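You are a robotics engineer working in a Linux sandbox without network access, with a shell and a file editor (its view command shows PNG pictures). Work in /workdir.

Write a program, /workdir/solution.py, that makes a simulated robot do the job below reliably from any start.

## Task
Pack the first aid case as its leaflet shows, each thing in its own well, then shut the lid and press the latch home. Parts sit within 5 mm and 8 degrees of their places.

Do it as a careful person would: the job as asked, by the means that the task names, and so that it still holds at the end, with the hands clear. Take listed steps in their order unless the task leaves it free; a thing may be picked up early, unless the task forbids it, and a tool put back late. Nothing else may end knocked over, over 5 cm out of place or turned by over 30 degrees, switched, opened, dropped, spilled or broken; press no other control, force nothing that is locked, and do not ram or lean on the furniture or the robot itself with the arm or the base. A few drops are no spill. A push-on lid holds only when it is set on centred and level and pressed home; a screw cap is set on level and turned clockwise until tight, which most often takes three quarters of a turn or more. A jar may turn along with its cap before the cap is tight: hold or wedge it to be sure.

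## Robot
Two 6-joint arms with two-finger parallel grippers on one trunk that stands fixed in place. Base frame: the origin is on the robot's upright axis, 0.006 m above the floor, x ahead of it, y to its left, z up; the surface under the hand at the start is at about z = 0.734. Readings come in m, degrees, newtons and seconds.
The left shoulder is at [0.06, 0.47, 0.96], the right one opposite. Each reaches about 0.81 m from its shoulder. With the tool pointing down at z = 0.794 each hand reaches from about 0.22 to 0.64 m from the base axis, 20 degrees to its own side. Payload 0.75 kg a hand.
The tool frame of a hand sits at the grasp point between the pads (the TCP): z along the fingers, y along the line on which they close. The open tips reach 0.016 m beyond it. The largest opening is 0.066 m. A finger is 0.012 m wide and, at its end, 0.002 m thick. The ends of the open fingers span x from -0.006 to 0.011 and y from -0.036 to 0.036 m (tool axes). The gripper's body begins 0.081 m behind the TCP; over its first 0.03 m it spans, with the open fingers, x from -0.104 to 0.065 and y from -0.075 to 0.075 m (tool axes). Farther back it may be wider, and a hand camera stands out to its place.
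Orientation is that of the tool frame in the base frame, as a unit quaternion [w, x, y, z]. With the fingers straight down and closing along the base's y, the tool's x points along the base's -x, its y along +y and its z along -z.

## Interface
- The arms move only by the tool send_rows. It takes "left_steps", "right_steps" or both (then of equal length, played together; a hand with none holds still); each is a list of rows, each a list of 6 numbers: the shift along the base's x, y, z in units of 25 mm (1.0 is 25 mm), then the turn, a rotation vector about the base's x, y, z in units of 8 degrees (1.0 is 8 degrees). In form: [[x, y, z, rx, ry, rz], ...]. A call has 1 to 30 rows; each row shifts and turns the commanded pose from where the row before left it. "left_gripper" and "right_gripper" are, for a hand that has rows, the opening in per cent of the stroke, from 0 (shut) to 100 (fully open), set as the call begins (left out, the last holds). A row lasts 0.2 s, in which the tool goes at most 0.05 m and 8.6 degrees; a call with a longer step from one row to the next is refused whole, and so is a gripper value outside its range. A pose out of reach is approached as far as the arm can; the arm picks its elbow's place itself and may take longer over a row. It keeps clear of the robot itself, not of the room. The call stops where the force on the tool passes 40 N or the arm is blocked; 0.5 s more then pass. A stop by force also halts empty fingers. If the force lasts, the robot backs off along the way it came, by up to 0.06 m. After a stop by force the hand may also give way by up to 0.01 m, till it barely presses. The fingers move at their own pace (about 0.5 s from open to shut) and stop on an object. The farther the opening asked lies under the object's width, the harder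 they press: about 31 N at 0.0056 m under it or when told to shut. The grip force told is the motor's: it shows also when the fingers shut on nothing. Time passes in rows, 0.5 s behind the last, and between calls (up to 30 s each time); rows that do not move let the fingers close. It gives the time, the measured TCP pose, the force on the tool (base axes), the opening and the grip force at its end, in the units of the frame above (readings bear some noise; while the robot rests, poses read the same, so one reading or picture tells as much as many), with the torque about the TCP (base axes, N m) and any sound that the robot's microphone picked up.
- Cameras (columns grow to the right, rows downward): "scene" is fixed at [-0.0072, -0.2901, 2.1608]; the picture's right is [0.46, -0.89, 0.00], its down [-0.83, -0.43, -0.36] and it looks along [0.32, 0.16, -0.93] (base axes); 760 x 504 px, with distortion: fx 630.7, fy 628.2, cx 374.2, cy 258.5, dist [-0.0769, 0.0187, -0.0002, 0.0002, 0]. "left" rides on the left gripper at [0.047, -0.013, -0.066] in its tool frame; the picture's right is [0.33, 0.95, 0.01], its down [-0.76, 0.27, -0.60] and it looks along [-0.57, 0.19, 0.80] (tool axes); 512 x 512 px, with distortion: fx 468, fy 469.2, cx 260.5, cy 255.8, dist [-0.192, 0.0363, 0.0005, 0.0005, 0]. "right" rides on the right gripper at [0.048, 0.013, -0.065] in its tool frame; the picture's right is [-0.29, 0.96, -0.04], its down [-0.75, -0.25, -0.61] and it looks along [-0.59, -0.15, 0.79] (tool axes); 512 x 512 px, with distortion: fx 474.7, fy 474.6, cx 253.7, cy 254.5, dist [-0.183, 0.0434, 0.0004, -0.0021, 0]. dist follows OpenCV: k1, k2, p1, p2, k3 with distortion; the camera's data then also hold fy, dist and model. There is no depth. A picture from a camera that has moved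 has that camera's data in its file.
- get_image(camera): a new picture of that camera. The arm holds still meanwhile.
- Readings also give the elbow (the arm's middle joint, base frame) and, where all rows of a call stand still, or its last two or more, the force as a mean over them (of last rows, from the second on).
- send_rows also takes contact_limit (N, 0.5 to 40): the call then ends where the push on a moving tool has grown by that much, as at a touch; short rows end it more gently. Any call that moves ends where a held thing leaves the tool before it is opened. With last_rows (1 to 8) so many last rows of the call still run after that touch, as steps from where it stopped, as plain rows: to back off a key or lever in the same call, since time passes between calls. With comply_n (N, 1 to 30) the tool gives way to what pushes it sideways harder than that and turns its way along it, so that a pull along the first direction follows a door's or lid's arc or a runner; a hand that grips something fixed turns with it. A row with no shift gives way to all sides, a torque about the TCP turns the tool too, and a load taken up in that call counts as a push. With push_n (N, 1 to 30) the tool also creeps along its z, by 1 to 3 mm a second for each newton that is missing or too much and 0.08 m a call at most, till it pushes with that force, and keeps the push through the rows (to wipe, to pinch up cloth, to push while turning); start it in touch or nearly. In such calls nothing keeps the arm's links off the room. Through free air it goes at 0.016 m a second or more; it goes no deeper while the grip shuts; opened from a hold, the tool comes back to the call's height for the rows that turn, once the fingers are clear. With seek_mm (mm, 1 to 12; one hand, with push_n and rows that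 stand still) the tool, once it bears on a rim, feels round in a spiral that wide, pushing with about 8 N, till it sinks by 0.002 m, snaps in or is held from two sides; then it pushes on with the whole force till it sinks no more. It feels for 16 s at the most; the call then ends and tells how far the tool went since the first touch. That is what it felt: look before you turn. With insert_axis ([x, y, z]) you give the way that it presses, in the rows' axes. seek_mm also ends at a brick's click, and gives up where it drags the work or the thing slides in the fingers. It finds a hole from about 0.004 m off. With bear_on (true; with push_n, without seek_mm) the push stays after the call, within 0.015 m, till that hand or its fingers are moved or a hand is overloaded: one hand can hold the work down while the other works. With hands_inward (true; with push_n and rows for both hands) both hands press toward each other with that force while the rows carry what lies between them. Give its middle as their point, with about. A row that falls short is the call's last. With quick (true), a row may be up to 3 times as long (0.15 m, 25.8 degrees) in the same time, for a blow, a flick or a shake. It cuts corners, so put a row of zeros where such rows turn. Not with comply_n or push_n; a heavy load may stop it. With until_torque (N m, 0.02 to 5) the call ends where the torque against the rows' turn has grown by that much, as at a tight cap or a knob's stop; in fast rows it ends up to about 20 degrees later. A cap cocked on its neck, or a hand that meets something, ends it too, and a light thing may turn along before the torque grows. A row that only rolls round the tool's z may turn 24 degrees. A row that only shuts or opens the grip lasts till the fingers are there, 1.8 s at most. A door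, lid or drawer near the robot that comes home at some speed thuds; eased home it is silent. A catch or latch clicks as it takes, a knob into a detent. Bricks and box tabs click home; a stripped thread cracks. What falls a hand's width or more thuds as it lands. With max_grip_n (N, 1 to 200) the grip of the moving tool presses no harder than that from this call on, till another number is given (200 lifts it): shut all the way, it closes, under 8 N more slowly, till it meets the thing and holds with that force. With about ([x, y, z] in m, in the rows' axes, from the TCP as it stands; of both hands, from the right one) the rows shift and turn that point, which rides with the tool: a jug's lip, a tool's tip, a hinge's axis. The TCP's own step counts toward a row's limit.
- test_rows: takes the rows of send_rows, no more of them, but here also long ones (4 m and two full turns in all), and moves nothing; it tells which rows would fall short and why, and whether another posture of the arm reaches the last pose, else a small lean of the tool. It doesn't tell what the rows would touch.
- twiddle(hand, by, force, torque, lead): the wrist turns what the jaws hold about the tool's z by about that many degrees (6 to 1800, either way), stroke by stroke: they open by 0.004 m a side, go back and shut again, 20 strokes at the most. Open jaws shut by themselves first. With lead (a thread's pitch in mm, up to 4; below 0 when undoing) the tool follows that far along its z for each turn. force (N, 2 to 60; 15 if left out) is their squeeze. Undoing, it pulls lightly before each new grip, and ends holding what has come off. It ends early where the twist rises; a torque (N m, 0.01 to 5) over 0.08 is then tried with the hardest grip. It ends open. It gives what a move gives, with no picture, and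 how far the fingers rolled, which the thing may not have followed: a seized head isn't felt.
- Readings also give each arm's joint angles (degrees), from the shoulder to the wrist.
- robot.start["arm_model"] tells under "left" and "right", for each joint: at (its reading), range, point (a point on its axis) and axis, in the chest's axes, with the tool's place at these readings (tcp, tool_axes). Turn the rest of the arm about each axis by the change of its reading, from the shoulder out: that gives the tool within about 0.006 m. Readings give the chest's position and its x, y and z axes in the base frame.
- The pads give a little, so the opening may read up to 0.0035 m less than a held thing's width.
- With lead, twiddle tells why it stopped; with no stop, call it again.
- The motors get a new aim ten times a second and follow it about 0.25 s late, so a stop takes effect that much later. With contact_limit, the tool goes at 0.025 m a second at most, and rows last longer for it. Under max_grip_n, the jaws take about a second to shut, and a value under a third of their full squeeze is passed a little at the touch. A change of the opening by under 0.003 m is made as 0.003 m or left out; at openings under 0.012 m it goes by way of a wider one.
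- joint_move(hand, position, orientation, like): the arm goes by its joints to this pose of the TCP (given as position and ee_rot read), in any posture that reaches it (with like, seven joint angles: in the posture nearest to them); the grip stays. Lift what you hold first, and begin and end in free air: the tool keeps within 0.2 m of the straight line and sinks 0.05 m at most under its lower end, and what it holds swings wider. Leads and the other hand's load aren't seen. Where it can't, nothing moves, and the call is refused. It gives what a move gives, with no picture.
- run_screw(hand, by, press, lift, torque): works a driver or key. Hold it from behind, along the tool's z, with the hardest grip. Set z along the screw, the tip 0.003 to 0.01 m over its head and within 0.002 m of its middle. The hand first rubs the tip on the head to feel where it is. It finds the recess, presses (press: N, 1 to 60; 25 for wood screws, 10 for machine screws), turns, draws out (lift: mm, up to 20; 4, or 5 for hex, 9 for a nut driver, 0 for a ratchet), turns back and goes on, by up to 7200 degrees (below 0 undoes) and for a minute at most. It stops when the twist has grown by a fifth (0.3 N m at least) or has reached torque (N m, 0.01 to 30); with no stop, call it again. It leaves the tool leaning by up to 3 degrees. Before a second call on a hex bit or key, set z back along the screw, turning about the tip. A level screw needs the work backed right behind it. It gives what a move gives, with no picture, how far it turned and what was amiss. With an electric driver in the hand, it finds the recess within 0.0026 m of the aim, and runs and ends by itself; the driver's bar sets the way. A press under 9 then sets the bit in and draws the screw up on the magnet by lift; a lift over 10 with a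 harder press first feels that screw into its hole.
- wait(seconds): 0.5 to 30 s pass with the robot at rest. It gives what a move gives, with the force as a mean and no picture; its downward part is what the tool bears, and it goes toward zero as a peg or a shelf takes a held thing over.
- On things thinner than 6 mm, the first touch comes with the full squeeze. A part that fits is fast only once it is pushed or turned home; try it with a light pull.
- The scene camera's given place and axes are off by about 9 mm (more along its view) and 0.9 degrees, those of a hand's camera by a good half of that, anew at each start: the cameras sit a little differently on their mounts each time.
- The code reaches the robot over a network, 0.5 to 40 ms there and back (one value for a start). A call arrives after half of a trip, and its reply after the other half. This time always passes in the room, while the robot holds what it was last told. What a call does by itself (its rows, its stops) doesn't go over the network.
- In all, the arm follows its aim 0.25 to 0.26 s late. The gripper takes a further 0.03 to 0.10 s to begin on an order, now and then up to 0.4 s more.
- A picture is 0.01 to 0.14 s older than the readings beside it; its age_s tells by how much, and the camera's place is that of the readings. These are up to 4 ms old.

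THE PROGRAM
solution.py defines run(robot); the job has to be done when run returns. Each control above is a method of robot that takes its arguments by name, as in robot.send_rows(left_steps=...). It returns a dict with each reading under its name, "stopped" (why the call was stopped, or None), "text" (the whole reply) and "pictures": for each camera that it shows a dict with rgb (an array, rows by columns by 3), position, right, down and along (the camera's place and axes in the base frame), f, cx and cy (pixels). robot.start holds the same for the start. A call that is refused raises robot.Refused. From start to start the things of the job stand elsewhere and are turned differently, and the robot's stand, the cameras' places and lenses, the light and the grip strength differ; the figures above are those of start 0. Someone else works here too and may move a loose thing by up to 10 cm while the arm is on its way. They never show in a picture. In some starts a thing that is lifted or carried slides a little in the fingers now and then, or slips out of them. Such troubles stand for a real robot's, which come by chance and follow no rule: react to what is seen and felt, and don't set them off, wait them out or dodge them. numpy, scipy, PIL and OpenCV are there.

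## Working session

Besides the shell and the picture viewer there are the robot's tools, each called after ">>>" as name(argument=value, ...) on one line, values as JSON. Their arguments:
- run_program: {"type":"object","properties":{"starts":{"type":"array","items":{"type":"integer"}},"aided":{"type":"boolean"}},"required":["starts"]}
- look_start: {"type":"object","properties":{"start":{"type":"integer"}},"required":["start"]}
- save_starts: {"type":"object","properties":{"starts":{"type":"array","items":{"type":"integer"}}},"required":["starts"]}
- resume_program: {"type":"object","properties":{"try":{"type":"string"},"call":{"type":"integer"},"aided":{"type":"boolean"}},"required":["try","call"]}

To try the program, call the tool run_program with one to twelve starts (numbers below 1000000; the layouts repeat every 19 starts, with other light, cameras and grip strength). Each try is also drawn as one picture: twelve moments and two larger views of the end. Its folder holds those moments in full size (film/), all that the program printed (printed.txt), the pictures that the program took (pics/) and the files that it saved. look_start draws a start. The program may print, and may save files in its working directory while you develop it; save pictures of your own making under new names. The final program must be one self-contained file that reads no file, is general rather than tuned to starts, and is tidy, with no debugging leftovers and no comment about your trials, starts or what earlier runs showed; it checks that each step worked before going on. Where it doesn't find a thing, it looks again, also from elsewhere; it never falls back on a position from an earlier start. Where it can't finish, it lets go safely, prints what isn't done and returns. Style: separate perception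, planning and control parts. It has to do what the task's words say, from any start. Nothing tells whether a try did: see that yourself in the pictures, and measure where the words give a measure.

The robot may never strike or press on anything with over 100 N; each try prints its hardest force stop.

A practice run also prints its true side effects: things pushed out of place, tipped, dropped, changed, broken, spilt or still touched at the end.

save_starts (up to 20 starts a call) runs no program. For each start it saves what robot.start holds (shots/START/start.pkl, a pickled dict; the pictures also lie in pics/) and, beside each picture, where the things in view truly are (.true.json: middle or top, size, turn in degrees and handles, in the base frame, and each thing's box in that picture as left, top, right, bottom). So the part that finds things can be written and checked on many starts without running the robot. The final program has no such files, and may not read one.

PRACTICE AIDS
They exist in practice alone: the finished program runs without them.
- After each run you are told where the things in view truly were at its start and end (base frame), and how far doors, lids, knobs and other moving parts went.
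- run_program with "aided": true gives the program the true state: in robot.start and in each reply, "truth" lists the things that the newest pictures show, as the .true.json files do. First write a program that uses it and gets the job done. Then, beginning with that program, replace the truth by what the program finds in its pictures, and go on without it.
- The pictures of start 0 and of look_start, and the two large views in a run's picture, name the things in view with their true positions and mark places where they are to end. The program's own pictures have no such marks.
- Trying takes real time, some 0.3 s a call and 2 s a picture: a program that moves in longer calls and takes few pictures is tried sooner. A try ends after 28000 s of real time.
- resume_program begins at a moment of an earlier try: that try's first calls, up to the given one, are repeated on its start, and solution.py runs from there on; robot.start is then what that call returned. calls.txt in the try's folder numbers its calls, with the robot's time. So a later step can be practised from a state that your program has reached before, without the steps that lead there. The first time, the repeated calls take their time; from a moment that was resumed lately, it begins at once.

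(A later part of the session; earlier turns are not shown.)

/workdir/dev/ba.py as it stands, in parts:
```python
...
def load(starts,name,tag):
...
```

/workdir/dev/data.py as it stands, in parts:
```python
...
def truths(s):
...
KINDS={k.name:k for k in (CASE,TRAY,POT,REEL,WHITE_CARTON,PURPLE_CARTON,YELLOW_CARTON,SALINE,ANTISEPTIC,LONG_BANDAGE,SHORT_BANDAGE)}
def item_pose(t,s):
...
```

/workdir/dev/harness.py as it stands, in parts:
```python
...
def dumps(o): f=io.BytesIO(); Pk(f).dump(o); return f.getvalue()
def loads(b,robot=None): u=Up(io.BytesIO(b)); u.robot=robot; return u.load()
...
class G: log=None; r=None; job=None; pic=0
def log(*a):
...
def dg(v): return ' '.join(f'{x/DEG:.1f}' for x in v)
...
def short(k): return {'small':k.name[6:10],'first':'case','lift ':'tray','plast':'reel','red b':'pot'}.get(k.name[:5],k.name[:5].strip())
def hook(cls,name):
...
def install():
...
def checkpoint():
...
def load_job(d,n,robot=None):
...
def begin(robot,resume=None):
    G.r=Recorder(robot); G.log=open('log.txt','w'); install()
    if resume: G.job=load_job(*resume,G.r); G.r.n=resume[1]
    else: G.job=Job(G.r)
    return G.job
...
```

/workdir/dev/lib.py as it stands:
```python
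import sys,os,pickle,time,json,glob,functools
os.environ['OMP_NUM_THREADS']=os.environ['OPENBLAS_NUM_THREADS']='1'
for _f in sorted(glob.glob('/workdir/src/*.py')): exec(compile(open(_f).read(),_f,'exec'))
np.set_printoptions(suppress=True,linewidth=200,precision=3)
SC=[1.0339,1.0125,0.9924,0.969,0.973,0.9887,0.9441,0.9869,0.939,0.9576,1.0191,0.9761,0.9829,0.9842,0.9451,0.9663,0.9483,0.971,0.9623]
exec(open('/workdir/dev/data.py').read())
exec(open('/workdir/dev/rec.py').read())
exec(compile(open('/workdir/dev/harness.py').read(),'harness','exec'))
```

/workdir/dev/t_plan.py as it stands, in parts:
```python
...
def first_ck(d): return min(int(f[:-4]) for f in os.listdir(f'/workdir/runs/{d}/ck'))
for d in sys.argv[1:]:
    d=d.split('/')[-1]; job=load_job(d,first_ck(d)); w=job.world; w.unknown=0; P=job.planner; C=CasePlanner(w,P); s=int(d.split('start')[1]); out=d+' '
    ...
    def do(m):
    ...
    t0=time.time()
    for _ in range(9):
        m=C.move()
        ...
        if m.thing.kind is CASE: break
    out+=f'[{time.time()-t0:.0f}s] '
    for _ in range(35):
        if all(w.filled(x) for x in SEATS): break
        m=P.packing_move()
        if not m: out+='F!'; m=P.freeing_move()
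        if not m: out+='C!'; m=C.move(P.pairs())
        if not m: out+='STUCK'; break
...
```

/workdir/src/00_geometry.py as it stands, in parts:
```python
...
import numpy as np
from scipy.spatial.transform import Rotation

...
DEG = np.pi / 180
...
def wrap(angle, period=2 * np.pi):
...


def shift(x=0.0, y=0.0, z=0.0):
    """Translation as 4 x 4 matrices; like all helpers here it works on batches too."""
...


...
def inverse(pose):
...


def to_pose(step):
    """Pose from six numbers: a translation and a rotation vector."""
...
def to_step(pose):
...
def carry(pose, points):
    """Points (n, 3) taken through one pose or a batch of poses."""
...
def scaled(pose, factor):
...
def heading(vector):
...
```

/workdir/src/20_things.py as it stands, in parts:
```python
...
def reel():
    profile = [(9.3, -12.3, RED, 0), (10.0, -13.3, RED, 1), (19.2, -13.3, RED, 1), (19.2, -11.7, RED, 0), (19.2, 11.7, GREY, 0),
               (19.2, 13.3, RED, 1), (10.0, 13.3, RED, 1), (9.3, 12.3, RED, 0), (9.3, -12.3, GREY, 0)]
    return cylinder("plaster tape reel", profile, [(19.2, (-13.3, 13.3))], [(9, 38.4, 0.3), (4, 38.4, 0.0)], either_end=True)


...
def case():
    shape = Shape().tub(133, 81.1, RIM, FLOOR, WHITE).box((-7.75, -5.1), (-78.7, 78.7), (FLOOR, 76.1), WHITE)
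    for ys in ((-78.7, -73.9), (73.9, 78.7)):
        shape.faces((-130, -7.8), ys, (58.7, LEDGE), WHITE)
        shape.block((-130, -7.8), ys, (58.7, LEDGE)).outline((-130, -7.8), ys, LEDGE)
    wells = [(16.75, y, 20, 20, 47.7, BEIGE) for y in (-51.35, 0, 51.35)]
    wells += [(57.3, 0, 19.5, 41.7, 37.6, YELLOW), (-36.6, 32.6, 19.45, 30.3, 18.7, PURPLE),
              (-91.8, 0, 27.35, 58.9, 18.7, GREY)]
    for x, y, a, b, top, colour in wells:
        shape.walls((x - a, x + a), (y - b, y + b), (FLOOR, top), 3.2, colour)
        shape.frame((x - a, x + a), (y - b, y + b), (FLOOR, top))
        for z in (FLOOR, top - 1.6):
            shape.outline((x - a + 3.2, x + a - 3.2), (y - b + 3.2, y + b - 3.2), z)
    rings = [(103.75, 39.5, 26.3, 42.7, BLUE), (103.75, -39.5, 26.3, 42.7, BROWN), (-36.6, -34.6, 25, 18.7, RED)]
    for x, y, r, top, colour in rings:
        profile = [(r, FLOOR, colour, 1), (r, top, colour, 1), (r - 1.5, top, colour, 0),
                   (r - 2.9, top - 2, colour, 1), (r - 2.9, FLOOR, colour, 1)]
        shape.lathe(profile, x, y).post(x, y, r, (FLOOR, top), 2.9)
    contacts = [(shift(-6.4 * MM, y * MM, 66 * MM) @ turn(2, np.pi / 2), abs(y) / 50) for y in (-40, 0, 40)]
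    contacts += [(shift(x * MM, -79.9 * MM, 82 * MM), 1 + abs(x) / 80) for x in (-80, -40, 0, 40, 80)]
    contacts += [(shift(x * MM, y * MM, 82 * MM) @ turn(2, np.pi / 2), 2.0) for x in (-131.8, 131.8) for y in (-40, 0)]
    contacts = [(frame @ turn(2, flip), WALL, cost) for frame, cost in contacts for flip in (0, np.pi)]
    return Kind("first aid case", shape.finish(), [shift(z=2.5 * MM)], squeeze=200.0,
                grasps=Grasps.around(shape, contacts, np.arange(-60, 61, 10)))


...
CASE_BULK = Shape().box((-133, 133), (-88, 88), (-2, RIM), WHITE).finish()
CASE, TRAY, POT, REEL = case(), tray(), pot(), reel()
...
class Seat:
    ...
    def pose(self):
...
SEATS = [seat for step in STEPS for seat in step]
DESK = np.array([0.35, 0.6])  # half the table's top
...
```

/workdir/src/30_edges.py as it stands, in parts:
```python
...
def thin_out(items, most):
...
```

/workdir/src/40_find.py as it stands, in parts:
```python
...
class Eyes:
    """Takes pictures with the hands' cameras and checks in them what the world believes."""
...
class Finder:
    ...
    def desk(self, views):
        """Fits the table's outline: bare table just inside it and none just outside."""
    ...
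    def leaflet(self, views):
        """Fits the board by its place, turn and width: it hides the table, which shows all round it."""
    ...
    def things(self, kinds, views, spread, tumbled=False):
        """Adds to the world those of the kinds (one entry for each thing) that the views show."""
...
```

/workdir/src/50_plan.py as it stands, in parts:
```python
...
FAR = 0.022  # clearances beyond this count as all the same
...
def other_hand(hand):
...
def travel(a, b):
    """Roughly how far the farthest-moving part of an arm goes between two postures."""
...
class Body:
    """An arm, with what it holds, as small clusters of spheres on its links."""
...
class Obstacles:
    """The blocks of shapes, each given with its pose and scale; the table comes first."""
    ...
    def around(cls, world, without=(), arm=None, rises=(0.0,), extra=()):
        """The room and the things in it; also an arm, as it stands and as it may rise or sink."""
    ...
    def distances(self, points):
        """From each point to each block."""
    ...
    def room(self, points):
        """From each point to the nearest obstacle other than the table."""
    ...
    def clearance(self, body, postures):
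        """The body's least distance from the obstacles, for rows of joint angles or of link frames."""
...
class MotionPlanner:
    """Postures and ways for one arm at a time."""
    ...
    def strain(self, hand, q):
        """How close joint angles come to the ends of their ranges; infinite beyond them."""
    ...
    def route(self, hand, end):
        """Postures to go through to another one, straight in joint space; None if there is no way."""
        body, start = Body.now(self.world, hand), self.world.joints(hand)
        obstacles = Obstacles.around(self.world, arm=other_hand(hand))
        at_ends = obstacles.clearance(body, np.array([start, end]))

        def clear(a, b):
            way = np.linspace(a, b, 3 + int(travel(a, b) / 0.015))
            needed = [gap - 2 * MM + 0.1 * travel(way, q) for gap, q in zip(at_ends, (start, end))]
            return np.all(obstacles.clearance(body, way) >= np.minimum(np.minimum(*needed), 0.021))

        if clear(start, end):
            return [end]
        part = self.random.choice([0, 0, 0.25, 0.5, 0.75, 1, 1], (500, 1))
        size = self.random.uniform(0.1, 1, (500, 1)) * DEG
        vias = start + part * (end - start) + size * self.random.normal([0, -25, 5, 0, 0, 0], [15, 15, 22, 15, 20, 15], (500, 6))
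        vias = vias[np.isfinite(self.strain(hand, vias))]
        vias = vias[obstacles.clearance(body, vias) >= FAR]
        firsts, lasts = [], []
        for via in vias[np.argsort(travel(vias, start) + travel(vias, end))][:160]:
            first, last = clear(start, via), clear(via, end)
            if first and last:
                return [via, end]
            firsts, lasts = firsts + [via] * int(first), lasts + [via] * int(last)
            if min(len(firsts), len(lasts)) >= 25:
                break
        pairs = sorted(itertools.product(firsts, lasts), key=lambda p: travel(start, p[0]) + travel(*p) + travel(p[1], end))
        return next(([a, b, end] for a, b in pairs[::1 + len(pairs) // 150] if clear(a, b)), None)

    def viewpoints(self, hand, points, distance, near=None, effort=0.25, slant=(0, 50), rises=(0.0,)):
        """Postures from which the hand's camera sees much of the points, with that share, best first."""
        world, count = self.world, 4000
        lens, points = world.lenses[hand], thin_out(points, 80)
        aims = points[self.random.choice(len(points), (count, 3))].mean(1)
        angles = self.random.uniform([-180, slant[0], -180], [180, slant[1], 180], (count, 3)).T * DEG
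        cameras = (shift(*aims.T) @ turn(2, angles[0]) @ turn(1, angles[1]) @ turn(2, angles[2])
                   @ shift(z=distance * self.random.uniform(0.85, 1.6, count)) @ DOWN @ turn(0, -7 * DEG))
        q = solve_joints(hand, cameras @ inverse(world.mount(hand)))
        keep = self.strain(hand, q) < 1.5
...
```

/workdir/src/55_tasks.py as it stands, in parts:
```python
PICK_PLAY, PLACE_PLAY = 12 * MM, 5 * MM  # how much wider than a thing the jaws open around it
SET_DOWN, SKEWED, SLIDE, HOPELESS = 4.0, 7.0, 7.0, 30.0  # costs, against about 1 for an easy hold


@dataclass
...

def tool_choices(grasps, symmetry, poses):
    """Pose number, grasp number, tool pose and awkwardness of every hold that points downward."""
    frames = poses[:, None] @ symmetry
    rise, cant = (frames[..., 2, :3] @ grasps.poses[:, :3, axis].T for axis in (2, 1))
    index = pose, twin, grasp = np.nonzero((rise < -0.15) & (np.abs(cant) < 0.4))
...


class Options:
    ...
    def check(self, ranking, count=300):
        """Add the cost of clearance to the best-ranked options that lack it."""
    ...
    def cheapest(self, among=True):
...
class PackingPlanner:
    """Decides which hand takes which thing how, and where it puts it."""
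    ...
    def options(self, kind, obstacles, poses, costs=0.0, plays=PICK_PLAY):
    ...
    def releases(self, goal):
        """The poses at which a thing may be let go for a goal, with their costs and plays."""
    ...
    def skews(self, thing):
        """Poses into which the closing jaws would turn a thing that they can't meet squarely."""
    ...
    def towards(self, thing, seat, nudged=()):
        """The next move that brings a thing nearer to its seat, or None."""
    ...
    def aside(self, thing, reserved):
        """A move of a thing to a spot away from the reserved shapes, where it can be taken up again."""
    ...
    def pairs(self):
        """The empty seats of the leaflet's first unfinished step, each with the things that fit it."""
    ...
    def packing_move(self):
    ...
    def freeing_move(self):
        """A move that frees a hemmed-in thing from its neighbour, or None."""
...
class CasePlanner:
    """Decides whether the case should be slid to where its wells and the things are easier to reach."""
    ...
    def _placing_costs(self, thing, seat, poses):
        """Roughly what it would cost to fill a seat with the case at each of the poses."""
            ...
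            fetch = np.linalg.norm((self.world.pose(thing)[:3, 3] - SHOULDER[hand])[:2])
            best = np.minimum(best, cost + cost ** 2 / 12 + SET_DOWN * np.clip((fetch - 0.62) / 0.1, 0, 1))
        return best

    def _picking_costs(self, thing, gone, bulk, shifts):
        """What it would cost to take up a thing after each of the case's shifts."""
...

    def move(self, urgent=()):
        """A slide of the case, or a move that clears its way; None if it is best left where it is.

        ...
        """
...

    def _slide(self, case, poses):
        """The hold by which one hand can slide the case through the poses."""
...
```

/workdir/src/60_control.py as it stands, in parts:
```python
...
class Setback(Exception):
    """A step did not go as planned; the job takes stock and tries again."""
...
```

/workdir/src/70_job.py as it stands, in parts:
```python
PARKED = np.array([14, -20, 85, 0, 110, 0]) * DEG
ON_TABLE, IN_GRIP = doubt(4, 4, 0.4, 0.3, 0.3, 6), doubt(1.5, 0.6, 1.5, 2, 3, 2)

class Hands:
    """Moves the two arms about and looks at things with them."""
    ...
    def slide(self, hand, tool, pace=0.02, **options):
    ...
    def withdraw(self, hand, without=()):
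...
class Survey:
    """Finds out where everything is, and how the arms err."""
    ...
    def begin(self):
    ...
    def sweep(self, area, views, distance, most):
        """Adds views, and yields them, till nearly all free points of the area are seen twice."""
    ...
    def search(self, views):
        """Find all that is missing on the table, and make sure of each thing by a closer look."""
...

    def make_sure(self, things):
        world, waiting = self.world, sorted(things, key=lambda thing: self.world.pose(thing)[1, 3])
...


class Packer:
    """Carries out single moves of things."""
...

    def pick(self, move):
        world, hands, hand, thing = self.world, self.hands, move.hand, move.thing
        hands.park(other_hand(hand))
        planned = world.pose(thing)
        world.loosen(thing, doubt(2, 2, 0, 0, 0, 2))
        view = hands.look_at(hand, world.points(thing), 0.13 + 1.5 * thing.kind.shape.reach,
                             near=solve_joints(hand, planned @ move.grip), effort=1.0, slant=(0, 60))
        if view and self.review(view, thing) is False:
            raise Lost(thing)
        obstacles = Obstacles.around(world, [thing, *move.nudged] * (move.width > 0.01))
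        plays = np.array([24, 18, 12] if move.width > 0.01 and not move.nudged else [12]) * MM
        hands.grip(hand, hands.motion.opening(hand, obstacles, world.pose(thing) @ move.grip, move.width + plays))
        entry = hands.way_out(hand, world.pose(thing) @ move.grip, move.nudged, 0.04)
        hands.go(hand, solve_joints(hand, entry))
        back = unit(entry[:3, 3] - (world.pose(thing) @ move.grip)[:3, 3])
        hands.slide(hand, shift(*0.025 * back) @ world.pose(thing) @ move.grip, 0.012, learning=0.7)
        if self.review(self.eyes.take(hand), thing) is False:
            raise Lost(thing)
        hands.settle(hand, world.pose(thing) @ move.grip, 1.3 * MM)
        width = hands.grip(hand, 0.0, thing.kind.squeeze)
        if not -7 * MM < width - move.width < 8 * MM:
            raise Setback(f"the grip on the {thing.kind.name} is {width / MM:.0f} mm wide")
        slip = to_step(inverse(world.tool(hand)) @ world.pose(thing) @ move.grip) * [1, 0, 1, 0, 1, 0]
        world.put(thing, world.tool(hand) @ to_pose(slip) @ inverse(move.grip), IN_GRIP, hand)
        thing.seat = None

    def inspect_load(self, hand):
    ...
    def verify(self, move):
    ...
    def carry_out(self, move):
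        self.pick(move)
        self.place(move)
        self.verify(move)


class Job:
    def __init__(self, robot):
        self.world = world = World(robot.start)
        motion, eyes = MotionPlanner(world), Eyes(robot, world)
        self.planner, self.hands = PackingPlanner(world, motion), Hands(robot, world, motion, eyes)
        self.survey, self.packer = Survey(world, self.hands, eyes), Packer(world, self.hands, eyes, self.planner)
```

```bash
cd /workdir; python3 - <<'E'
s=open('dev/t_plan.py').read()
s=s.replace("        if not m: out+='F!';","        if not m: open(f'/workdir/tmp/stuck_{s}.pkl','wb').write(dumps(job))\n        if not m: out+='F!';").replace("range(35)","range(22)")
open('dev/t_plan.py','w').write(s)
E
(python3 dev/t_plan.py runs/010_start2 runs/009_start47 & python3 dev/t_plan.py runs/010_start3; wait) >/dev/null 2>&1
cat > tmp/a.py <<'E'
exec(open('/workdir/dev/lib.py').read())
for s in sys.argv[1:]:
  job=loads(open(f'tmp/stuck_{s}.pkl','rb').read()); w=job.world; P=job.planner
  for seat,ts in P.pairs().items():
   for t in ts:
    print(s,short(t.kind),w.pose(t)[:3,3],heading(w.pose(t)[:3,2 if t.kind.round else 0])/DEG,'case',w.pose(w.first(CASE))[:2,3],heading(w.pose(w.first(CASE))[:3,0])/DEG)
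    for nm,g in (('pick',([w.pose(t)],)),('skew',(P.skews(t),0,STROKE)),('place',P.releases(seat))):
        if not len(g[0]): continue
        O=P.options(t.kind,Obstacles.around(w,[t]),*g); n=len(O.cost); O.check(O.cost,10000); k=O.cost.argmin() if n else 0
        print(' ',nm,n,[int(np.isfinite(O.cost[O.hand==h]).sum()) for h in (0,1)],O.cost.min(initial=99),n and O.tool[k][2,:3],O.cheapest())
E
python3 tmp/a.py 2 47 3
```

```text
2 reel [0.639 0.023 0.765] -81.97105061642797 case [ 0.353 -0.129] -94.80080759381319
  pick 0 [0, 0] 99.0 0 None
  place 6288 [1577, 2033] 0.9451349390314828 [ 0.129  0.001 -0.992] 2777
47 short [ 0.627 -0.048  0.751] 170.31107927928753 case [ 0.367 -0.037] -107.53856972103647
  pick 32 [0, 0] 99.0 [-0.661  0.342 -0.667] None
  skew 231 [0, 0] 99.0 [ 0.704 -0.    -0.71 ] None
  place 9750 [120, 122] 8.16596250517552 [-0.  0. -1.] 8891
3 tray [ 0.356 -0.27   0.738] -179.44968272465547 case [ 0.391 -0.027] 160.70399350902917
  pick 130 [0, 64] 0.8796945483917906 [ 0.001  0.003 -1.   ] 11
  place 81 [9, 0] 0.9663327175565327 [ 0.5    0.    -0.866] 1
```

```bash
cd /workdir; cat > tmp/a.py <<'E'
exec(open('/workdir/dev/lib.py').read())
st=pickle.load(open('shots/0/start.pkl','rb')); print([j['range'] for j in st['arm_model']['right']['joints']] if 'joints' in st['arm_model']['right'] else st['arm_model']['right'].keys())
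R=sorted([(round(min(np.linalg.norm(np.array(t['centre'][:2])-SHOULDER[h][:2]) for h in HANDS),3),s,short(KINDS[t['name']])) for s in range(19) for t in truths(s) if t['name'] in KINDS and t['name']!=CASE.name])
print([(float(a),b,c) for a,b,c in R[-14:]],R[:3])
job=loads(open(f'tmp/stuck_47.pkl','rb').read()); w=job.world; P=job.planner; t=w.first(SHORT_BANDAGE); print('leaf',w.leaflet[1][:3,3],w.leaflet[0].half,w.desk[:2,3])
O=P.options(t.kind,Obstacles.around(w,w.things),[w.pose(t)]+P.skews(t)); O.check(O.cost,10000); print(len(O.cost),np.isfinite(O.cost).sum(),np.sort(O.cost)[:5])
w.leaflet=None;O=P.options(t.kind,Obstacles.around(w,w.things),[w.pose(t)]+P.skews(t)); O.check(O.cost,10000); print(len(O.cost),np.isfinite(O.cost).sum(),np.sort(O.cost)[:5])
E
python3 tmp/a.py
```

```text
dict_keys(['at', 'range', 'point', 'axis', 'slides', 'tcp', 'tool_axes'])
[(0.647, 17, 'yello'), (0.65, 10, 'sali'), (0.652, 3, 'anti'), (0.655, 1, 'reel'), (0.656, 12, 'anti'), (0.657, 18, 'sali'), (0.665, 8, 'pot'), (0.666, 12, 'long'), (0.673, 4, 'yello'), (0.688, 16, 'pot'), (0.698, 6, 'reel'), (0.701, 9, 'short'), (0.712, 14, 'yello'), (0.734, 2, 'reel')] [(np.float64(0.189), 7, 'short'), (np.float64(0.21), 16, 'purpl'), (np.float64(0.219), 8, 'long')]
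leaf [ 0.679 -0.315  0.738] [0.157 0.209 0.002] [ 0.571 -0.073]
263 28 [3.809 3.822 4.055 4.436 4.529]
263 28 [3.809 3.822 4.055 4.436 4.529]
```

```bash
cd /workdir; python3 - <<'E'
import pickle
print(pickle.load(open('shots/0/start.pkl','rb'))['arm_model']['right']['range'])
s=open('src/15_robot.py').read()
s=s.replace("[-100, -70, 28, -160, 14, -171]","[-100, -70, 27, -160, 11, -171]").replace("[100, 68, 165,","[100, 70.5, 165,")
open('src/15_robot.py','w').write(s)
s=open('src/20_things.py').read()
s=s.replace("-79.9 * MM, 82 * MM), 1 + abs(x) / 80) for x in (-80, -40, 0, 40, 80)]","-79.9 * MM, 85 * MM), 1 + abs(x) / 80) for x in (-80, -40, 20, 60)]")
open('src/20_things.py','w').write(s)
s=open('src/35_world.py').read()
s=s.replace('''        """Whatever is added or learnt inside this block is forgotten after it."""
        before = self.state.copy(), self.covariance.copy(), list(self.things)
        yield
        self.state, self.covariance, self.things = before
''','''        """Whatever is added, moved or learnt inside this block is forgotten after it."""
        before = self.state.copy(), self.covariance.copy(), list(self.things)
        fields = [dict(vars(thing)) for thing in self.things]
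        yield
        self.state, self.covariance, self.things = before
        for thing, values in zip(self.things, fields):
            vars(thing).update(values)
''')
open('src/35_world.py','w').write(s)
s=open('src/55_tasks.py').read()
a=s.index("    def move(self, urgent=()):"); b=s.index("    def _slide(")
s=s[:a]+'''    def _shapes(self):
        world = self.world
        return [(shape, pose, world.scale) for shape, pose in [(CASE_BULK, world.within(CASE, np.eye(4)))] + world.covers()]

    def _ways(self):
        """Slides that keep the case on the table and off the walls, with their costs; the first is none."""
        world, here = self.world, self.world.within(CASE, np.eye(4))
        self.facing = heading(here[:3, 0]) if self.facing is None else self.facing
        dx, dy, spin = np.c_[np.zeros(3), np.mgrid[-0.22:0.09:0.02, -0.24:0.25:0.02, -24:25:12].reshape(3, -1)]
        spin = np.r_[0, wrap(self.facing + spin[1:] * DEG - heading(here[:3, 0]))]
        steps = np.c_[np.c_[dx, dy, 0 * dx] @ here[:3, :3], 0 * dx, 0 * dx, spin]
        ways = here @ to_pose(np.linspace(0, 1, 7)[:, None] * steps[:, None]) @ inverse(here)
        outline = np.vstack([carry(pose, thin_out(shape.skin, 60) * scale) for shape, pose, scale in self._shapes()])
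        fixed = Obstacles.around(world, world.things)
        free = [k for k, way in enumerate(ways) if np.linalg.norm(steps[k]) > 0.015
                and fixed.room(carry(way[2::2], outline)).min() > 0.025
                and carry(inverse(world.desk) @ way[-1], outline[:60])[:, 0].min() > 0.02 - DESK[0]]
        return ways[[0] + free], np.r_[0, (SLIDE + 15 * np.hypot(dx, dy) + 0.06 * np.abs(spin) / DEG)[free]]

    def _estimates(self, ways, urgent):
        """Roughly what packing would cost after each slide, and which things must first make room."""
        world, total, blocking, helps = self.world, 0, {}, not urgent
        bulk, goals = Obstacles(world, self._shapes()), ways[:, -1] @ world.within(CASE, np.eye(4))
        gone = [thing for thing in world.things if thing.kind is CASE or thing.seat]
        for seat in (seat for seat in SEATS if not world.filled(seat)):
            thing = next(thing for thing in world.all(seat.kind) if thing not in gone)
            gone.append(thing)
            points = world.points(thing, most=30)
            gaps = np.array([bulk.distances(carry(inverse(way), points))[..., len(ROOM.blocks):].min((1, 2)) for way in ways])
            picking = self._picking_costs(thing, gone + world.all(seat.kind), bulk, ways[:, -1])
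            picking[(gaps < np.minimum(gaps[:, :1] - 3 * MM, [0.012] * 6 + [0.03])).any(1)] = np.inf
            clearing = picking[0] + SET_DOWN if picking[0] < HOPELESS else np.inf
            blocking[thing], picking = picking > clearing, np.minimum(picking, clearing)
            placing = self._placing_costs(thing, seat, goals)
            total = total + risk(picking) + placing
            helps = helps | ((seat in urgent) & (np.maximum(picking, placing) < HOPELESS))
        return np.where(helps, total, np.inf), blocking

    def _rehearse(self, way, blockers, urgent):
        """The cost of all packing that is left, planned in full, and the moves that make the slide."""
        world, case, moves, costs = self.world, self.world.first(CASE), [], {}
        reserved = [(shape, step @ pose, scale) for shape, pose, scale in self._shapes() for step in way[2::2]]
        for thing in blockers + [case] * (not np.allclose(way[-1], np.eye(4))):
            moves.append(self._slide(case, way[::3] @ world.pose(case)) if thing is case else self.packing.aside(thing, reserved))
            if not moves[-1]:
                return np.inf, []
            world.put(thing, moves[-1].goal, np.zeros(6))
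        for seat in (seat for seat in SEATS if not world.filled(seat)):
            alike = [thing for thing in world.all(seat.kind) if not thing.seat]
            move = next(filter(None, (self.packing.towards(thing, seat, alike) for thing in alike)), None)
            thing, costs[seat] = (move.thing, move.cost) if move else (alike[0], np.inf)
            world.put(thing, world.seat_pose(seat), np.zeros(6), world.first(seat.holder))
            thing.seat = seat
        if urgent and min(costs[seat] for seat in urgent) == np.inf:
            return np.inf, []
        return risk(np.minimum([move.cost for move in moves] + list(costs.values()), HOPELESS)).sum(), moves

    def moves(self, urgent=()):
        """Moves that clear the way and slide the case; none if it is best left where it is.

        One of the urgent seats must be within reach afterwards.
        """
        ways, efforts = self._ways()
        estimates, blocking = self._estimates(ways, urgent)
        estimates, plans, k = estimates + efforts, [], 0
        corners = carry(ways[:, -1] @ self.world.within(CASE, np.eye(4)), np.array([0.13 * X, -0.13 * X]))
        for _ in range(25):
            with self.world.supposing():
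                cost, moves = self._rehearse(ways[k], [thing for thing in blocking if blocking[thing][k]], urgent)
            plans += [(cost + efforts[k], moves)] * int(cost < np.inf)
            estimates[np.linalg.norm(corners - corners[k], axis=-1).max(1) < 0.035 + 0.02 * (cost == np.inf)] = np.inf
            k = estimates.argmin()
            if estimates[k] == np.inf or len(plans) == 7 or cost < EASY_JOB:
                break
        return min(plans, key=lambda plan: plan[0], default=(0, []))[1]

'''+s[b:]
s=s.replace("""# costs, against about 1 for an easy hold
""","""# costs, against about 1 for an easy hold
EASY_JOB = 70.0
""")
s=s.replace("def tool_choices(","""def risk(cost):
    \"\"\"One hard move is worse than several fairly easy ones.\"\"\"
    return cost + cost ** 2 / 12


def tool_choices(""").replace("cost + cost ** 2 / 12 + SET_DOWN","risk(cost) + SET_DOWN")
open('src/55_tasks.py','w').write(s)
s=open('dev/t_plan.py').read()
a=s.index("    for _ in range(9):"); b=s.index("    out+=f'[{time")
s=s[:a]+"    for m in C.moves(): do(m)\n"+s[b:]
s=s.replace("if not m: out+='C!'; m=C.move(P.pairs())","if not m:\n            out+='C!'; ms=C.moves(P.pairs()); m=ms and ms.pop()\n            for x in ms: do(x)")
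s=s.replace("for d in sys","@hook(CasePlanner,'_rehearse')\ndef _(old,s,*a):\n    global out\n    r=old(s,*a); out+=f'{r[0]:.0f},'; return r\nfor d in sys")
open('dev/t_plan.py','w').write(s)
E
(python3 dev/t_plan.py runs/010_start[12] runs/009_start47 & python3 dev/t_plan.py runs/010_start[345]; wait) 2>&1 | tail -30
```

```text
[[-175.0, 175.0], [-104.0, 70.0], [0.0, 0.0], [2.0, 178.0], [-175.0, 175.0], [-105.0, 126.0], [-175.0, 175.0]]
010_start1 106,75,94,94,94,98,89,case*:r2 (-60.0 20.0 -24.0) [59s] white:r7 purpl:l5 pot:r4 yello:l2 long:l4 long:l4 long:l7 sali:l1 anti:r1 tray:r1 short:l8 reel:r2 reel:r3  [65s]
010_start3 520,278,144,109,103,307,106,case*:l4 (-100.0 -0.0 -24.0) [123s] white:r9 purpl:r6 pot:l5 yello:l1 long:l5 long:l5 long:l6 sali:l0 anti:l1 tray*:r7 tray:r1 short:l12 reel:r1 reel:r2  [131s]
010_start2 230,131,138,inf,136,137,inf,inf,122,120,tray*:r3 reel*:r2 case*:r2 (40.0 -80.0 -12.0) [92s] white:r6 purpl:r5 pot*:l8 pot:r3 yello:r1 long:r5 long:r8 long*:l12 long:r6 sali:r1 anti:r1 tray:r1 short:r9 reel:r2 reel*:l9 reel:r2  [110s]
009_start47 197,186,197,194,199,188,191,case*:r2 (-20.0 0.0 -24.0) [78s] white:r7 purpl:l6 pot:r4 yello:l1 long:l6 long:l5 long:l12 sali:l1 anti:l0 tray:r1 reel:l2 reel:r2 F!C!inf,STUCK [97s]
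010_start4 463,379,473,336,389,402,138,pot*:l2 long*:l4 sali*:l1 case*:r4 (-140.0 -20.0 -24.0) [288s] white:r6 purpl:r5 pot:l4 yello*:l15 yello:r1 long:l6 long:l6 long:l10 sali:l5 anti:l3 tray:r1 short:r9 reel:l2 reel:r2  [296s]
010_start5 147,138,142,131,139,140,133,anti*:r0 case*:r3 (-40.0 -20.0 0.0) [77s] white:r7 purpl:r5 pot:r4 yello*:l6 yello:r2 long:l6 long:l8 long:l10 sali*:l5 sali:r1 anti:r0 tray:r2 short*:l16 short:r9 reel:r2 reel:r1  [87s]
```

```bash
cd /workdir; python3 - <<'E'
s=open('src/15_robot.py').read()
s=s.replace("[100, 70.5, 165,","[100, 69.3, 165,")
open('src/15_robot.py','w').write(s)
s=open('src/20_things.py').read()
s=s.replace("[(9, 38.4, 0.3), (4, 38.4, 0.0)], either_end=True)","[(9, 38.4, 0.3), (4, 38.4, 0.0)], (0, 5), either_end=True)")
open('src/20_things.py','w').write(s)
s=open('src/55_tasks.py').read()
s=s.replace("EASY_JOB = 70.0\n","").replace("risk(cost) + SET_DOWN * np.clip","cost + SET_DOWN * np.clip").replace("total = total + risk(picking) + placing","total = total + risk(np.minimum(picking + placing, np.maximum(picking, HOPELESS)))")
a=s.index("    def _rehearse("); b=s.index("    def _slide(")
s=s[:a]+'''    def _rehearse(self, way, blockers, urgent, limit):
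        """The cost of all packing that is left, planned in full, and the moves that make the slide."""
        world, case, moves = self.world, self.world.first(CASE), []
        reserved = [(shape, step @ pose, scale) for shape, pose, scale in self._shapes() for step in way[2::2]]
        for thing in blockers + [case] * (not np.allclose(way[-1], np.eye(4))):
            moves.append(self._slide(case, way[::3] @ world.pose(case)) if thing is case else self.packing.aside(thing, reserved))
            if not moves[-1]:
                return np.inf, []
            world.put(thing, moves[-1].goal, np.zeros(6))
        total = np.inf if urgent and not self.packing.packing_move() else sum(risk(move.cost) for move in moves)
        for seat in SEATS:
            if total < limit and not world.filled(seat):
                alike = [thing for thing in world.all(seat.kind) if not thing.seat]
                move = next(filter(None, (self.packing.towards(thing, seat, alike) for thing in alike)), None)
                thing, total = (move.thing, total + risk(move.cost)) if move else (alike[0], total + risk(HOPELESS))
                world.put(thing, world.seat_pose(seat), np.zeros(6), world.first(seat.holder))
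                thing.seat = seat
        return total, moves

    def moves(self, urgent=()):
        """Moves that clear the way and slide the case; none if it is best left where it is.

        One of the urgent seats must be within reach afterwards.
        """
        ways, efforts = self._ways()
        estimates, blocking = self._estimates(ways, urgent)
        corners = carry(ways[:, -1] @ self.world.within(CASE, np.eye(4)), np.array([0.13 * X, -0.13 * X]))
        least, best = np.inf, []
        for attempt in range(25):
            k = (estimates + efforts).argmin()
            if estimates[k] == np.inf or (attempt >= 6 and least < estimates[k] + 10 * attempt):
                break
            with self.world.supposing():
                blockers = [thing for thing in blocking if blocking[thing][k]]
                cost, moves = self._rehearse(ways[k], blockers, urgent, least - efforts[k])
            if cost + efforts[k] < least:
                least, best = cost + efforts[k], moves
            similar = np.linalg.norm(corners - corners[k], axis=-1).max(1) < 0.035 + 0.02 * (cost == np.inf)
            estimates[1:][similar[1:]] = estimates[k] = np.inf
        return best

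'''+s[b:]
open('src/55_tasks.py','w').write(s)
E
(python3 dev/t_plan.py runs/010_start[12] runs/009_start47 & python3 dev/t_plan.py runs/010_start[345]; wait) 2>&1 | tail -30
```

```text
010_start1 75,87,85,81,95,88,case*:r2 (-60.0 20.0 -24.0) [47s] white:r7 purpl:l5 pot:r4 yello:l2 long:l4 long:l4 long:l7 sali:l1 anti:r1 tray:r1 short:l8 reel:r2 reel:r2  [53s]
010_start3 144,238,147,88,105,88,case*:l4 (-100.0 -20.0 24.0) [88s] white:r7 purpl:r6 pot:l5 yello:l1 long:l5 long:l5 long:l5 sali:l1 anti:l1 tray:r3 short:l12 reel:r2 reel:r2  [96s]
010_start2 136,138,inf,inf,136,118,long*:r4 long*:r9 sali*:l1 case*:r2 (-40.0 140.0 -0.0) [53s] white:r6 purpl:r5 pot:l3 yello:r12 long:r5 long:l5 long:r6 sali:r1 anti:r1 tray:r1 short:r9 reel:r2 reel:l5  [61s]
009_start47 186,195,192,188,187,192,case*:r2 (-20.0 0.0 -24.0) [65s] white:r7 purpl:l6 pot:r4 yello:l1 long:l6 long:l5 long:l12 sali:l1 anti:l0 tray:r1 reel:l2 reel:r2 F!C!STUCK [80s]
010_start4 162,237,255,237,162,178,pot*:l2 long*:l4 sali*:l0 case*:r4 (-140.0 -20.0 -24.0) [169s] white:r6 purpl:r5 pot:l4 yello*:l15 yello:r1 long:l6 long:l9 long*:l15 long:l6 sali:l5 anti:l3 tray:r1 short:r9 reel:l2 reel:r1  [186s]
010_start5 139,131,139,130,119,111,anti*:r0 case*:r3 (-80.0 0.0 -12.0) [70s] white:r7 purpl:r5 pot:r4 yello*:l6 yello:r1 long:l5 long:l8 long:l10 sali:l3 anti:r0 tray:r1 short:l12 reel:r2 reel:r2  [78s]
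```

```bash
cd /workdir; python3 - <<'E'
s=open('src/70_job.py').read()
s=s.replace('''    def make_sure(self, things):''','''    def find_again(self, thing):
        """Look for a thing around where it was, then in the case, then everywhere."""
        world, kind = self.world, thing.kind
        place, contents = world.pose(thing)[:3, 3] * [1, 1, 0], world.contents(thing)
        world.things = [other for other in world.things if other is not thing and other not in contents]
        around = np.mgrid[-0.12:0.13:0.03, -0.12:0.13:0.03, 0:1].reshape(3, -1).T
        around = around[np.linalg.norm(around, axis=1) < 0.135] + place + (world.table + 0.015) * Z
        world.unknown = 0.3 if kind is CASE else 0.125
        self.make_sure(self.finder.things([kind], list(self.sweep(around, [], 0.32, 4)), ON_TABLE))
        if kind in world.missing() and kind is not CASE:
            inside = carry(world.within(CASE, np.eye(4)), np.mgrid[-0.11:0.12:0.02, -0.06:0.07:0.02, 0.07:0.12:0.04].reshape(3, -1).T)
            self.make_sure(self.finder.things([kind], list(self.sweep(inside, [], 0.28, 3)), TUMBLED, True))
        for other in contents:
            other.holder = world.first(kind) if other.holder is thing else other.holder
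        world.things += contents * bool(world.first(kind))
        if not world.first(CASE):
            raise Setback("the case is nowhere to be seen")
        self.search([])
        world.unknown = 0.0

    def make_sure(self, things):''')
s=s.replace("ON_TABLE, IN_GRIP = doubt(4, 4, 0.4, 0.3, 0.3, 6), doubt(1.5, 0.6, 1.5, 2, 3, 2)","ON_TABLE, IN_GRIP, TUMBLED = doubt(4, 4, 0.4, 0.3, 0.3, 6), doubt(1.5, 0.6, 1.5, 2, 3, 2), doubt(5, 5, 5, 10, 10, 10)")
s=s.replace("    def pick(self, move):\n","    def seize(self, move):\n")
s=s.replace('''        plays = np.array([24, 18, 12] if move.width > 0.01 and not move.nudged else [12]) * MM
''','''        plays = np.array([24, 18, 12] if move.width > 0.01 and not move.nudged else [12]) * MM
        plays = plays if np.allclose(move.grip, move.held) else np.array([STROKE])
''')
s=s.replace('''        slip = to_step(inverse(world.tool(hand)) @ world.pose(thing) @ move.grip) * [1, 0, 1, 0, 1, 0]
        world.put(thing, world.tool(hand) @ to_pose(slip) @ inverse(move.grip), IN_GRIP, hand)
        thing.seat = None
''','''
    def pick(self, move):
        world, hand, thing = self.world, move.hand, move.thing
        self.seize(move)
        slip = to_step(inverse(world.tool(hand)) @ world.pose(thing) @ move.held) * [1, 0, 1, 0, 1, 0]
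        world.put(thing, world.tool(hand) @ to_pose(slip) @ inverse(move.held), IN_GRIP, hand)
        thing.seat = None

    def slide_case(self, move):
        world, hands, hand, case = self.world, self.hands, move.hand, move.thing
        self.seize(move)
        grip, before = inverse(world.pose(case)) @ world.tool(hand), world.pose(case)
        try:
            hands.slide(hand, shift(z=-MM) @ move.goal @ shift(z=(before - move.goal)[2, 3]) @ grip, 0.008, learning=0.0)
        finally:
            hands.grip(hand, move.width + PICK_PLAY)
            step = to_step(inverse(before) @ world.tool(hand) @ inverse(grip)) * [1, 1, 0, 0, 0, 1]
            world.put(case, before @ to_pose(step), doubt(7, 7, 0.3, 0.1, 0.1, 7))
        hands.withdraw(hand)
''')
s=s.replace('''        self.pick(move)
        self.place(move)
        self.verify(move)
''','''        if move.thing.kind is CASE:
            self.slide_case(move)
        else:
            self.pick(move)
            self.place(move)
        self.verify(move)
''')
a=s.index("class Job:")
s=s[:a].rstrip()+"\n\n\n"
open('src/70_job.py','w').write(s)
open('src/90_run.py','w').write('''class Job:
    def __init__(self, robot):
        self.world = world = World(robot.start)
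        motion, eyes = MotionPlanner(world), Eyes(robot, world)
        self.planner, self.hands = PackingPlanner(world, motion), Hands(robot, world, motion, eyes)
        self.survey, self.packer = Survey(world, self.hands, eyes), Packer(world, self.hands, eyes, self.planner)
        self.case_planner = CasePlanner(world, self.planner)

    def next_moves(self):
        move = self.planner.packing_move() or self.planner.freeing_move()
        moves = [move] if move else self.case_planner.moves(self.planner.pairs())
        if not moves:
            raise Setback("no hand can bring the next thing to its place")
        return moves
''')
s=open('src/35_world.py').read()
s=s.replace('''    def load(self, hand):''','''    def contents(self, holder):
        direct = [thing for thing in self.things if thing.holder is holder]
        return direct + [inner for thing in direct for inner in self.contents(thing)]

    def load(self, hand):''')
open('src/35_world.py','w').write(s)
E
cat > solution.py <<'E'
exec(open('/workdir/dev/lib.py').read())
def run(robot):
    job=begin(robot,('010_start1',71)); w=job.world; job.case_planner=CasePlanner(w,job.planner)
    try:
        here=w.pose(w.first(CASE)); steps=np.linspace(0,1,3)[:,None]*np.r_[np.array([-.06,.02,0])@here[:3,:3],0,0,-24*DEG]
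        job.packer.carry_out(job.case_planner._slide(w.first(CASE),here@to_pose(steps)))
        while not all(w.filled(s) for s in SEATS):
            for m in job.next_moves(): job.packer.carry_out(m)
    except Exception as e: print(repr(e)[:100]); log(traceback.format_exc())
    checkpoint(); print(G.r.n,round(time.process_time()))
E
```

```text
(no output)
```

>>> resume_program(try="010_start1", call=71)

```text
start 1: the program ran to its end; ended at 249 s after 3 calls; force stops 0; side effects: none; picture: runs/011_start1/film.png
truly, at the start (base frame, m): first aid case middle [0.46, -0.057, 0.784], turned -80.0 degrees; white dressing carton middle [0.505, -0.453, 0.754], turned 130.0 degrees; purple lozenge carton middle [0.364, 0.341, 0.761], turned -84.0 degrees; yellow plaster carton middle [0.547, 0.125, 0.775], turned 77.0 degrees; small saline bottle middle [0.421, 0.17, 0.795], turned 67.0 degrees; small antiseptic bottle middle [0.28, 0.094, 0.795], turned 39.0 degrees; red balm pot middle [0.525, -0.284, 0.758], turned 18.0 degrees; long crepe bandage middle [0.46, 0.305, 0.75]; long crepe bandage middle [0.26, 0.269, 0.75]; long crepe bandage middle [0.589, 0.304, 0.75]; lift out tray middle [0.401, -0.305, 0.75], turned -85.0 degrees; short crepe bandage middle [0.357, 0.263, 0.748]; plaster tape reel middle [0.565, -0.363, 0.749], turned -148.0 degrees; plaster tape reel middle [0.634, -0.154, 0.749], turned -99.0 degrees; case lid middle [0.601, -0.032, 0.907], turned to 110.0 degrees (shut 0.0, open 110.0); green latch middle [0.615, -0.029, 1.007], turned to 70.0 degrees (shut 0.0, open 80.0)
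truly, at the end (base frame, m): first aid case middle [0.46, -0.057, 0.784], turned -80.0 degrees; white dressing carton middle [0.505, -0.453, 0.754], turned 130.0 degrees; purple lozenge carton middle [0.364, 0.341, 0.761], turned -84.0 degrees; yellow plaster carton middle [0.547, 0.125, 0.775], turned 77.0 degrees; small saline bottle middle [0.421, 0.17, 0.795], turned 67.0 degrees; small antiseptic bottle middle [0.28, 0.094, 0.795], turned 39.0 degrees; red balm pot middle [0.525, -0.284, 0.758], turned 18.0 degrees; long crepe bandage middle [0.46, 0.305, 0.75]; long crepe bandage middle [0.26, 0.269, 0.75]; long crepe bandage middle [0.589, 0.304, 0.75]; lift out tray middle [0.401, -0.305, 0.75], turned -85.0 degrees; short crepe bandage middle [0.357, 0.263, 0.748]; plaster tape reel middle [0.565, -0.363, 0.749], turned -148.0 degrees; plaster tape reel middle [0.634, -0.154, 0.749], turned -99.0 degrees; green latch middle [0.615, -0.029, 1.007], turned to 70.0 degrees (shut 0.0, open 80.0); case lid middle [0.601, -0.032, 0.907], turned to 110.0 degrees (shut 0.0, open 110.0)
truly, parts that move: case lid turns from 0 (shut) to 110 (open) degrees: 110 at the start, 110 to 110 on the way, 110 at the end; green latch turns from 0 (shut) to 80 (open) degrees: 70 at the start, 70 to 70 on the way, 70 at the end; green case handle turns from 0 (shut) to 90 (open) degrees: 0 at the start, 0 to 0 on the way, 0 at the end
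TypeError("can't multiply sequence by non-int of type 'numpy.bool'")
74 2
```

```bash
cd /workdir; sed -i 's/\[thing, \*move.nudged\] \* (move.width > 0.01))/[thing, *move.nudged] if move.width > 0.01 else [])/' src/70_job.py
cat > dev/mock.py <<'E'
class FakeRobot:
    """ideal arms: the commanded pose minus the servo model"""
    def __init__(s,job): s.job=job; s.n=0; s.cmd={h:job.hands.arms[h].command for h in HANDS}; s.q={h:job.world.stances[h].q for h in HANDS}; s.w={h:job.world.stances[h].opening for h in HANDS}; s.width=0; s.rows=0
    def note(s,*a): pass
    def send_rows(s,**k):
        s.n+=1; o=dict(stopped=None)
        for h in HANDS:
            for r in k.get(h+'_steps',[]):
                r=np.array(r); s.rows+=1; assert np.linalg.norm(r[:3])<=2 and np.linalg.norm(r[3:])<=8.6/8
                c=s.cmd[h]; s.cmd[h]=shift(*c[:3,3]+r[:3]*.025)@to_pose(np.r_[0,0,0,r[3:]*8*DEG])@scaled(c,0)
                qc=solve_joints(h,s.cmd[h]); q=qc
                for _ in range(4): q=qc+SAG*weight_torques(h,q)-FRICTION*s.job.hands.arms[h].lead
                s.q[h]=q
            if h+'_gripper' in k: s.w[h]=k[h+'_gripper']/100*STROKE or s.width
            T=tool_pose(h,s.q[h]); o.update({h+'_position':T[:3,3],h+'_ee_rot':np.roll(Rotation.from_matrix(T[:3,:3]).as_quat(),1),h+'_width':s.w[h],h+'_force':[0,0,0],h+'_gripper_force':0})
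        return o
def mock(job,logname='/workdir/tmp/mock.txt'):
    global checkpoint
    r=G.r=FakeRobot(job); G.job=job; G.log=open(logname,'w'); checkpoint=lambda:None
    for a in job.hands.arms.values(): a.robot=r
    if not hasattr(G,'mocked'):
        G.mocked=1; install()
        def take(s,h): G.pic+=1; return View(h,s.world.lenses[h],s.world.stances)
        Eyes.take=take; Eyes.confirm=Eyes.certain=lambda s,v,t,*a:True
        @hook(Packer,'seize')
        def _(old,s,m): G.r.width=m.width; return old(s,m)
    return r
def first_ck(d): return min(int(f[:-4]) for f in os.listdir(f'/workdir/runs/{d}/ck'))
def surveyed(d):
    job=load_job(d,first_ck(d)); w=job.world; w.unknown=0; s=int(d.split('start')[1])
    for k in w.missing():
        for t in truths(s):
            if t['name']==k.name and all(np.linalg.norm(w.pose(o)[:2,3]-t['centre'][:2])>.03 for o in w.all(k)): p=item_pose(t,s); p[2,3]=w.table+k.rests[0][2,3]*w.scale; w.add(k,p,ON_TABLE); break
    refresh(job); return job
E
cat >> dev/harness.py <<'E'
def refresh(job):
    """give an old checkpoint the parts that the code has gained since"""
    if not hasattr(job,'case_planner'): job.case_planner=CasePlanner(job.world,job.planner)
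def cached_case_moves(job,key):
    f=f'/workdir/tmp/casemoves_{key}.pkl'; w=job.world
    if not os.path.exists(f): ms=job.case_planner.moves(); open(f,'wb').write(dumps([(w.things.index(m.thing),m) for m in ms]))
    ms=loads(open(f,'rb').read())
    for i,m in ms: m.thing=w.things[i]
    return [m for i,m in ms]
E
sed -i 's/G.job=load_job(\*resume,G.r); G.r.n=resume\[1\]/G.job=load_job(*resume,G.r); G.r.n=resume[1]; refresh(G.job)/' dev/harness.py
cat > dev/t_mock.py <<'E'
exec(open('/workdir/dev/lib.py').read()); exec(open('/workdir/dev/mock.py').read())
for d in sys.argv[1:]:
    d=d.split('/')[-1]; job=surveyed(d); w=job.world; r=mock(job,f'/workdir/tmp/mock_{d}.txt'); t0=time.time(); G.pic=0
    try:
        for m in cached_case_moves(job,d): job.packer.carry_out(m)
        while not all(w.filled(s) for s in SEATS):
            for m in job.next_moves(): job.packer.carry_out(m)
    except Setback as e: print(d,short(m.thing.kind),e,[f.name for f in traceback.extract_tb(e.__traceback__) if 'src' in f.filename]); open(f'/workdir/tmp/stuck_{d}.pkl','wb').write(dumps((job.world,m)))
    print(d,'calls',r.n,'rows',r.rows,'pics',G.pic,'cpu',round(time.time()-t0),flush=True)
E
(python3 dev/t_mock.py runs/010_start[12] & python3 dev/t_mock.py runs/010_start[35]; wait) 2>&1 | tail -30
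```

```text
010_start1 white no free way for the arm ['carry_out', 'place', 'go']
010_start1 calls 20 rows 162 pics 6 cpu 46
010_start2 white no free way for the arm ['carry_out', 'place', 'go']
010_start2 calls 71 rows 665 pics 21 cpu 57
010_start3 calls 253 rows 2419 pics 85 cpu 107
010_start5 white no free way for the arm ['carry_out', 'place', 'go']
010_start5 calls 35 rows 286 pics 11 cpu 65
```

```bash
cd /workdir; cat > tmp/a.py <<'E'
exec(open('/workdir/dev/lib.py').read()); exec(open('/workdir/dev/mock.py').read())
@hook(MotionPlanner,'route')
def _(old,s,h,end):
    r=old(s,h,end)
    if r is None:
        w=s.world; b=Body.now(w,h); O=Obstacles.around(w,arm=other_hand(h)); a=w.joints(h); print(h,dg(a),'->',dg(end),O.clearance(b,np.linspace(a,end,12)))
        print(O.clearance(b,solve_joints(h,shift(z=np.arange(8)*.02)@tool_pose(h,end))),O.clearance(b,solve_joints(h,shift(z=np.arange(8)*.02)@tool_pose(h,a))))
    return r
sys.argv[1:]=['010_start1','010_start2','010_start5']
exec(open('dev/t_mock.py').read().split('\n',1)[1])
E
python3 tmp/a.py
```

```text
right 5.0 35.7 88.2 -3.8 60.2 -32.6 -> 57.1 55.1 47.3 -1.0 64.6 -108.1 [ 0.022  0.005  0.006 -0.011 -0.017 -0.035 -0.035 -0.035 -0.039 -0.016 -0.001  0.02 ]
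[0.02  0.02  0.021 0.022 0.022 0.022 0.022 0.022] [0.022 0.022 0.022 0.022 0.022 0.022 0.022 0.022]
010_start1 white no free way for the arm ['carry_out', 'place', 'go']
010_start1 calls 20 rows 160 pics 6 cpu 2
right 57.2 42.7 76.0 -17.0 62.2 -82.6 -> -18.8 12.0 131.7 13.2 48.4 31.4 [ 0.021 -0.001 -0.003 -0.025 -0.034 -0.033 -0.034 -0.034  0.003  0.004  0.017  0.022]
[0.022 0.022 0.022 0.022 0.022 0.022 0.022 0.022] [0.021 0.022 0.022 0.022 0.022 0.022 0.022 0.022]
010_start2 long no free way for the arm ['carry_out', 'place', 'go']
010_start2 calls 8 rows 75 pics 3 cpu 1
right -0.6 13.6 125.2 0.1 41.4 118.7 -> 51.9 50.4 54.7 11.7 70.5 -160.6 [ 0.022  0.013  0.009  0.011  0.011  0.011 -0.001 -0.001 -0.001 -0.001 -0.001  0.019]
[0.019 0.02  0.021 0.022 0.022 0.022 0.022 0.022] [0.022 0.022 0.022 0.022 0.022 0.022 0.022 0.022]
010_start5 white no free way for the arm ['carry_out', 'place', 'go']
010_start5 calls 34 rows 270 pics 11 cpu 3
```

```bash
cd /workdir; python3 - <<'E'
s=open('src/50_plan.py').read()
a=s.index("        if clear(start, end):"); b=s.index("    def viewpoints(")
s=s[:a]+'''        if clear(start, end):
            return [end]
        part = self.random.choice([0, 0, 0.25, 0.5, 0.75, 1, 1], (400, 1))
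        lift, fold = self.random.uniform(0, 1, (2, 400, 1)) ** 1.5
        change = lift * [0, -55, 0, 0, 35, 0] + fold * [0, -35, 55, 0, -15, 0]
        vias = start + part * (end - start) + (change + (lift + fold) * self.random.normal(0, 10, (400, 6))) * DEG
        vias = vias[np.isfinite(self.strain(hand, vias))]
        nodes = np.vstack([start, end, vias[obstacles.clearance(body, vias) >= FAR][:150]])
        lengths, passed = travel(nodes[:, None], nodes) + 0.12, set()
        for _ in range(500):
            after = dijkstra(lengths, indices=1, return_predecessors=True)[1]
            if after[0] < 0:
                break
            path = [0]
            while path[-1] != 1:
                path.append(after[path[-1]])
            for a, b in zip(path, path[1:]):
                if (a, b) not in passed and not clear(nodes[a], nodes[b]):
                    lengths[a, b] = lengths[b, a] = np.inf
                    lengths[[k for k in (a, b) if k > 1]] += 0.03
                    break
                passed.add((a, b))
            else:
                return list(nodes[path[1:]])
        return None

'''+s[b:]
open('src/50_plan.py','w').write(s)
s=open('src/00_geometry.py').read()
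s=s.replace("from scipy.spatial","from scipy.sparse.csgraph import dijkstra\nfrom scipy.spatial")
open('src/00_geometry.py','w').write(s)
E
(python3 dev/t_mock.py runs/010_start[12] runs/009_start47 & python3 dev/t_mock.py runs/010_start[035]; wait) 2>&1 | tail -30
```

```text
010_start1 reel no free way for the arm ['carry_out', 'place', 'go']
010_start1 calls 262 rows 2715 pics 90 cpu 23
010_start2 white no free way for the arm ['carry_out', 'place', 'go']
010_start2 calls 72 rows 662 pics 21 cpu 8
010_start0 calls 275 rows 2670 pics 92 cpu 85
010_start3 calls 252 rows 2318 pics 85 cpu 23
009_start47 reel no hand can bring the next thing to its place ['next_moves']
009_start47 calls 243 rows 2417 pics 86 cpu 98
010_start5 calls 297 rows 2916 pics 103 cpu 27
```

```bash
cd /workdir; sed -i "s/,'010_start5'\]/]/" tmp/a.py; python3 tmp/a.py
```

```text
right 20.8 56.1 58.8 37.4 42.1 114.8 -> 52.1 38.9 75.4 33.3 38.2 124.6 [ 0.02  -0.008 -0.034 -0.054 -0.045 -0.045 -0.034 -0.035 -0.024  0.003  0.013  0.022]
[0.022 0.022 0.022 0.022 0.022 0.022 0.022 0.022] [ 0.02   0.017  0.011  0.004 -0.003 -0.009 -0.012  0.001]
010_start1 reel no free way for the arm ['carry_out', 'place', 'go']
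010_start1 calls 262 rows 2715 pics 90 cpu 25
right -24.6 13.6 122.8 -0.3 43.2 -21.3 -> 52.2 33.2 85.1 8.2 51.8 -127.5 [ 0.022  0.005  0.004  0.005  0.009  0.01  -0.028 -0.033 -0.034 -0.034 -0.009  0.019]
[0.019 0.02  0.021 0.022 0.022 0.022 0.022 0.022] [0.022 0.022 0.022 0.022 0.022 0.022 0.022 0.022]
010_start2 white no free way for the arm ['carry_out', 'place', 'go']
010_start2 calls 72 rows 662 pics 21 cpu 8
```

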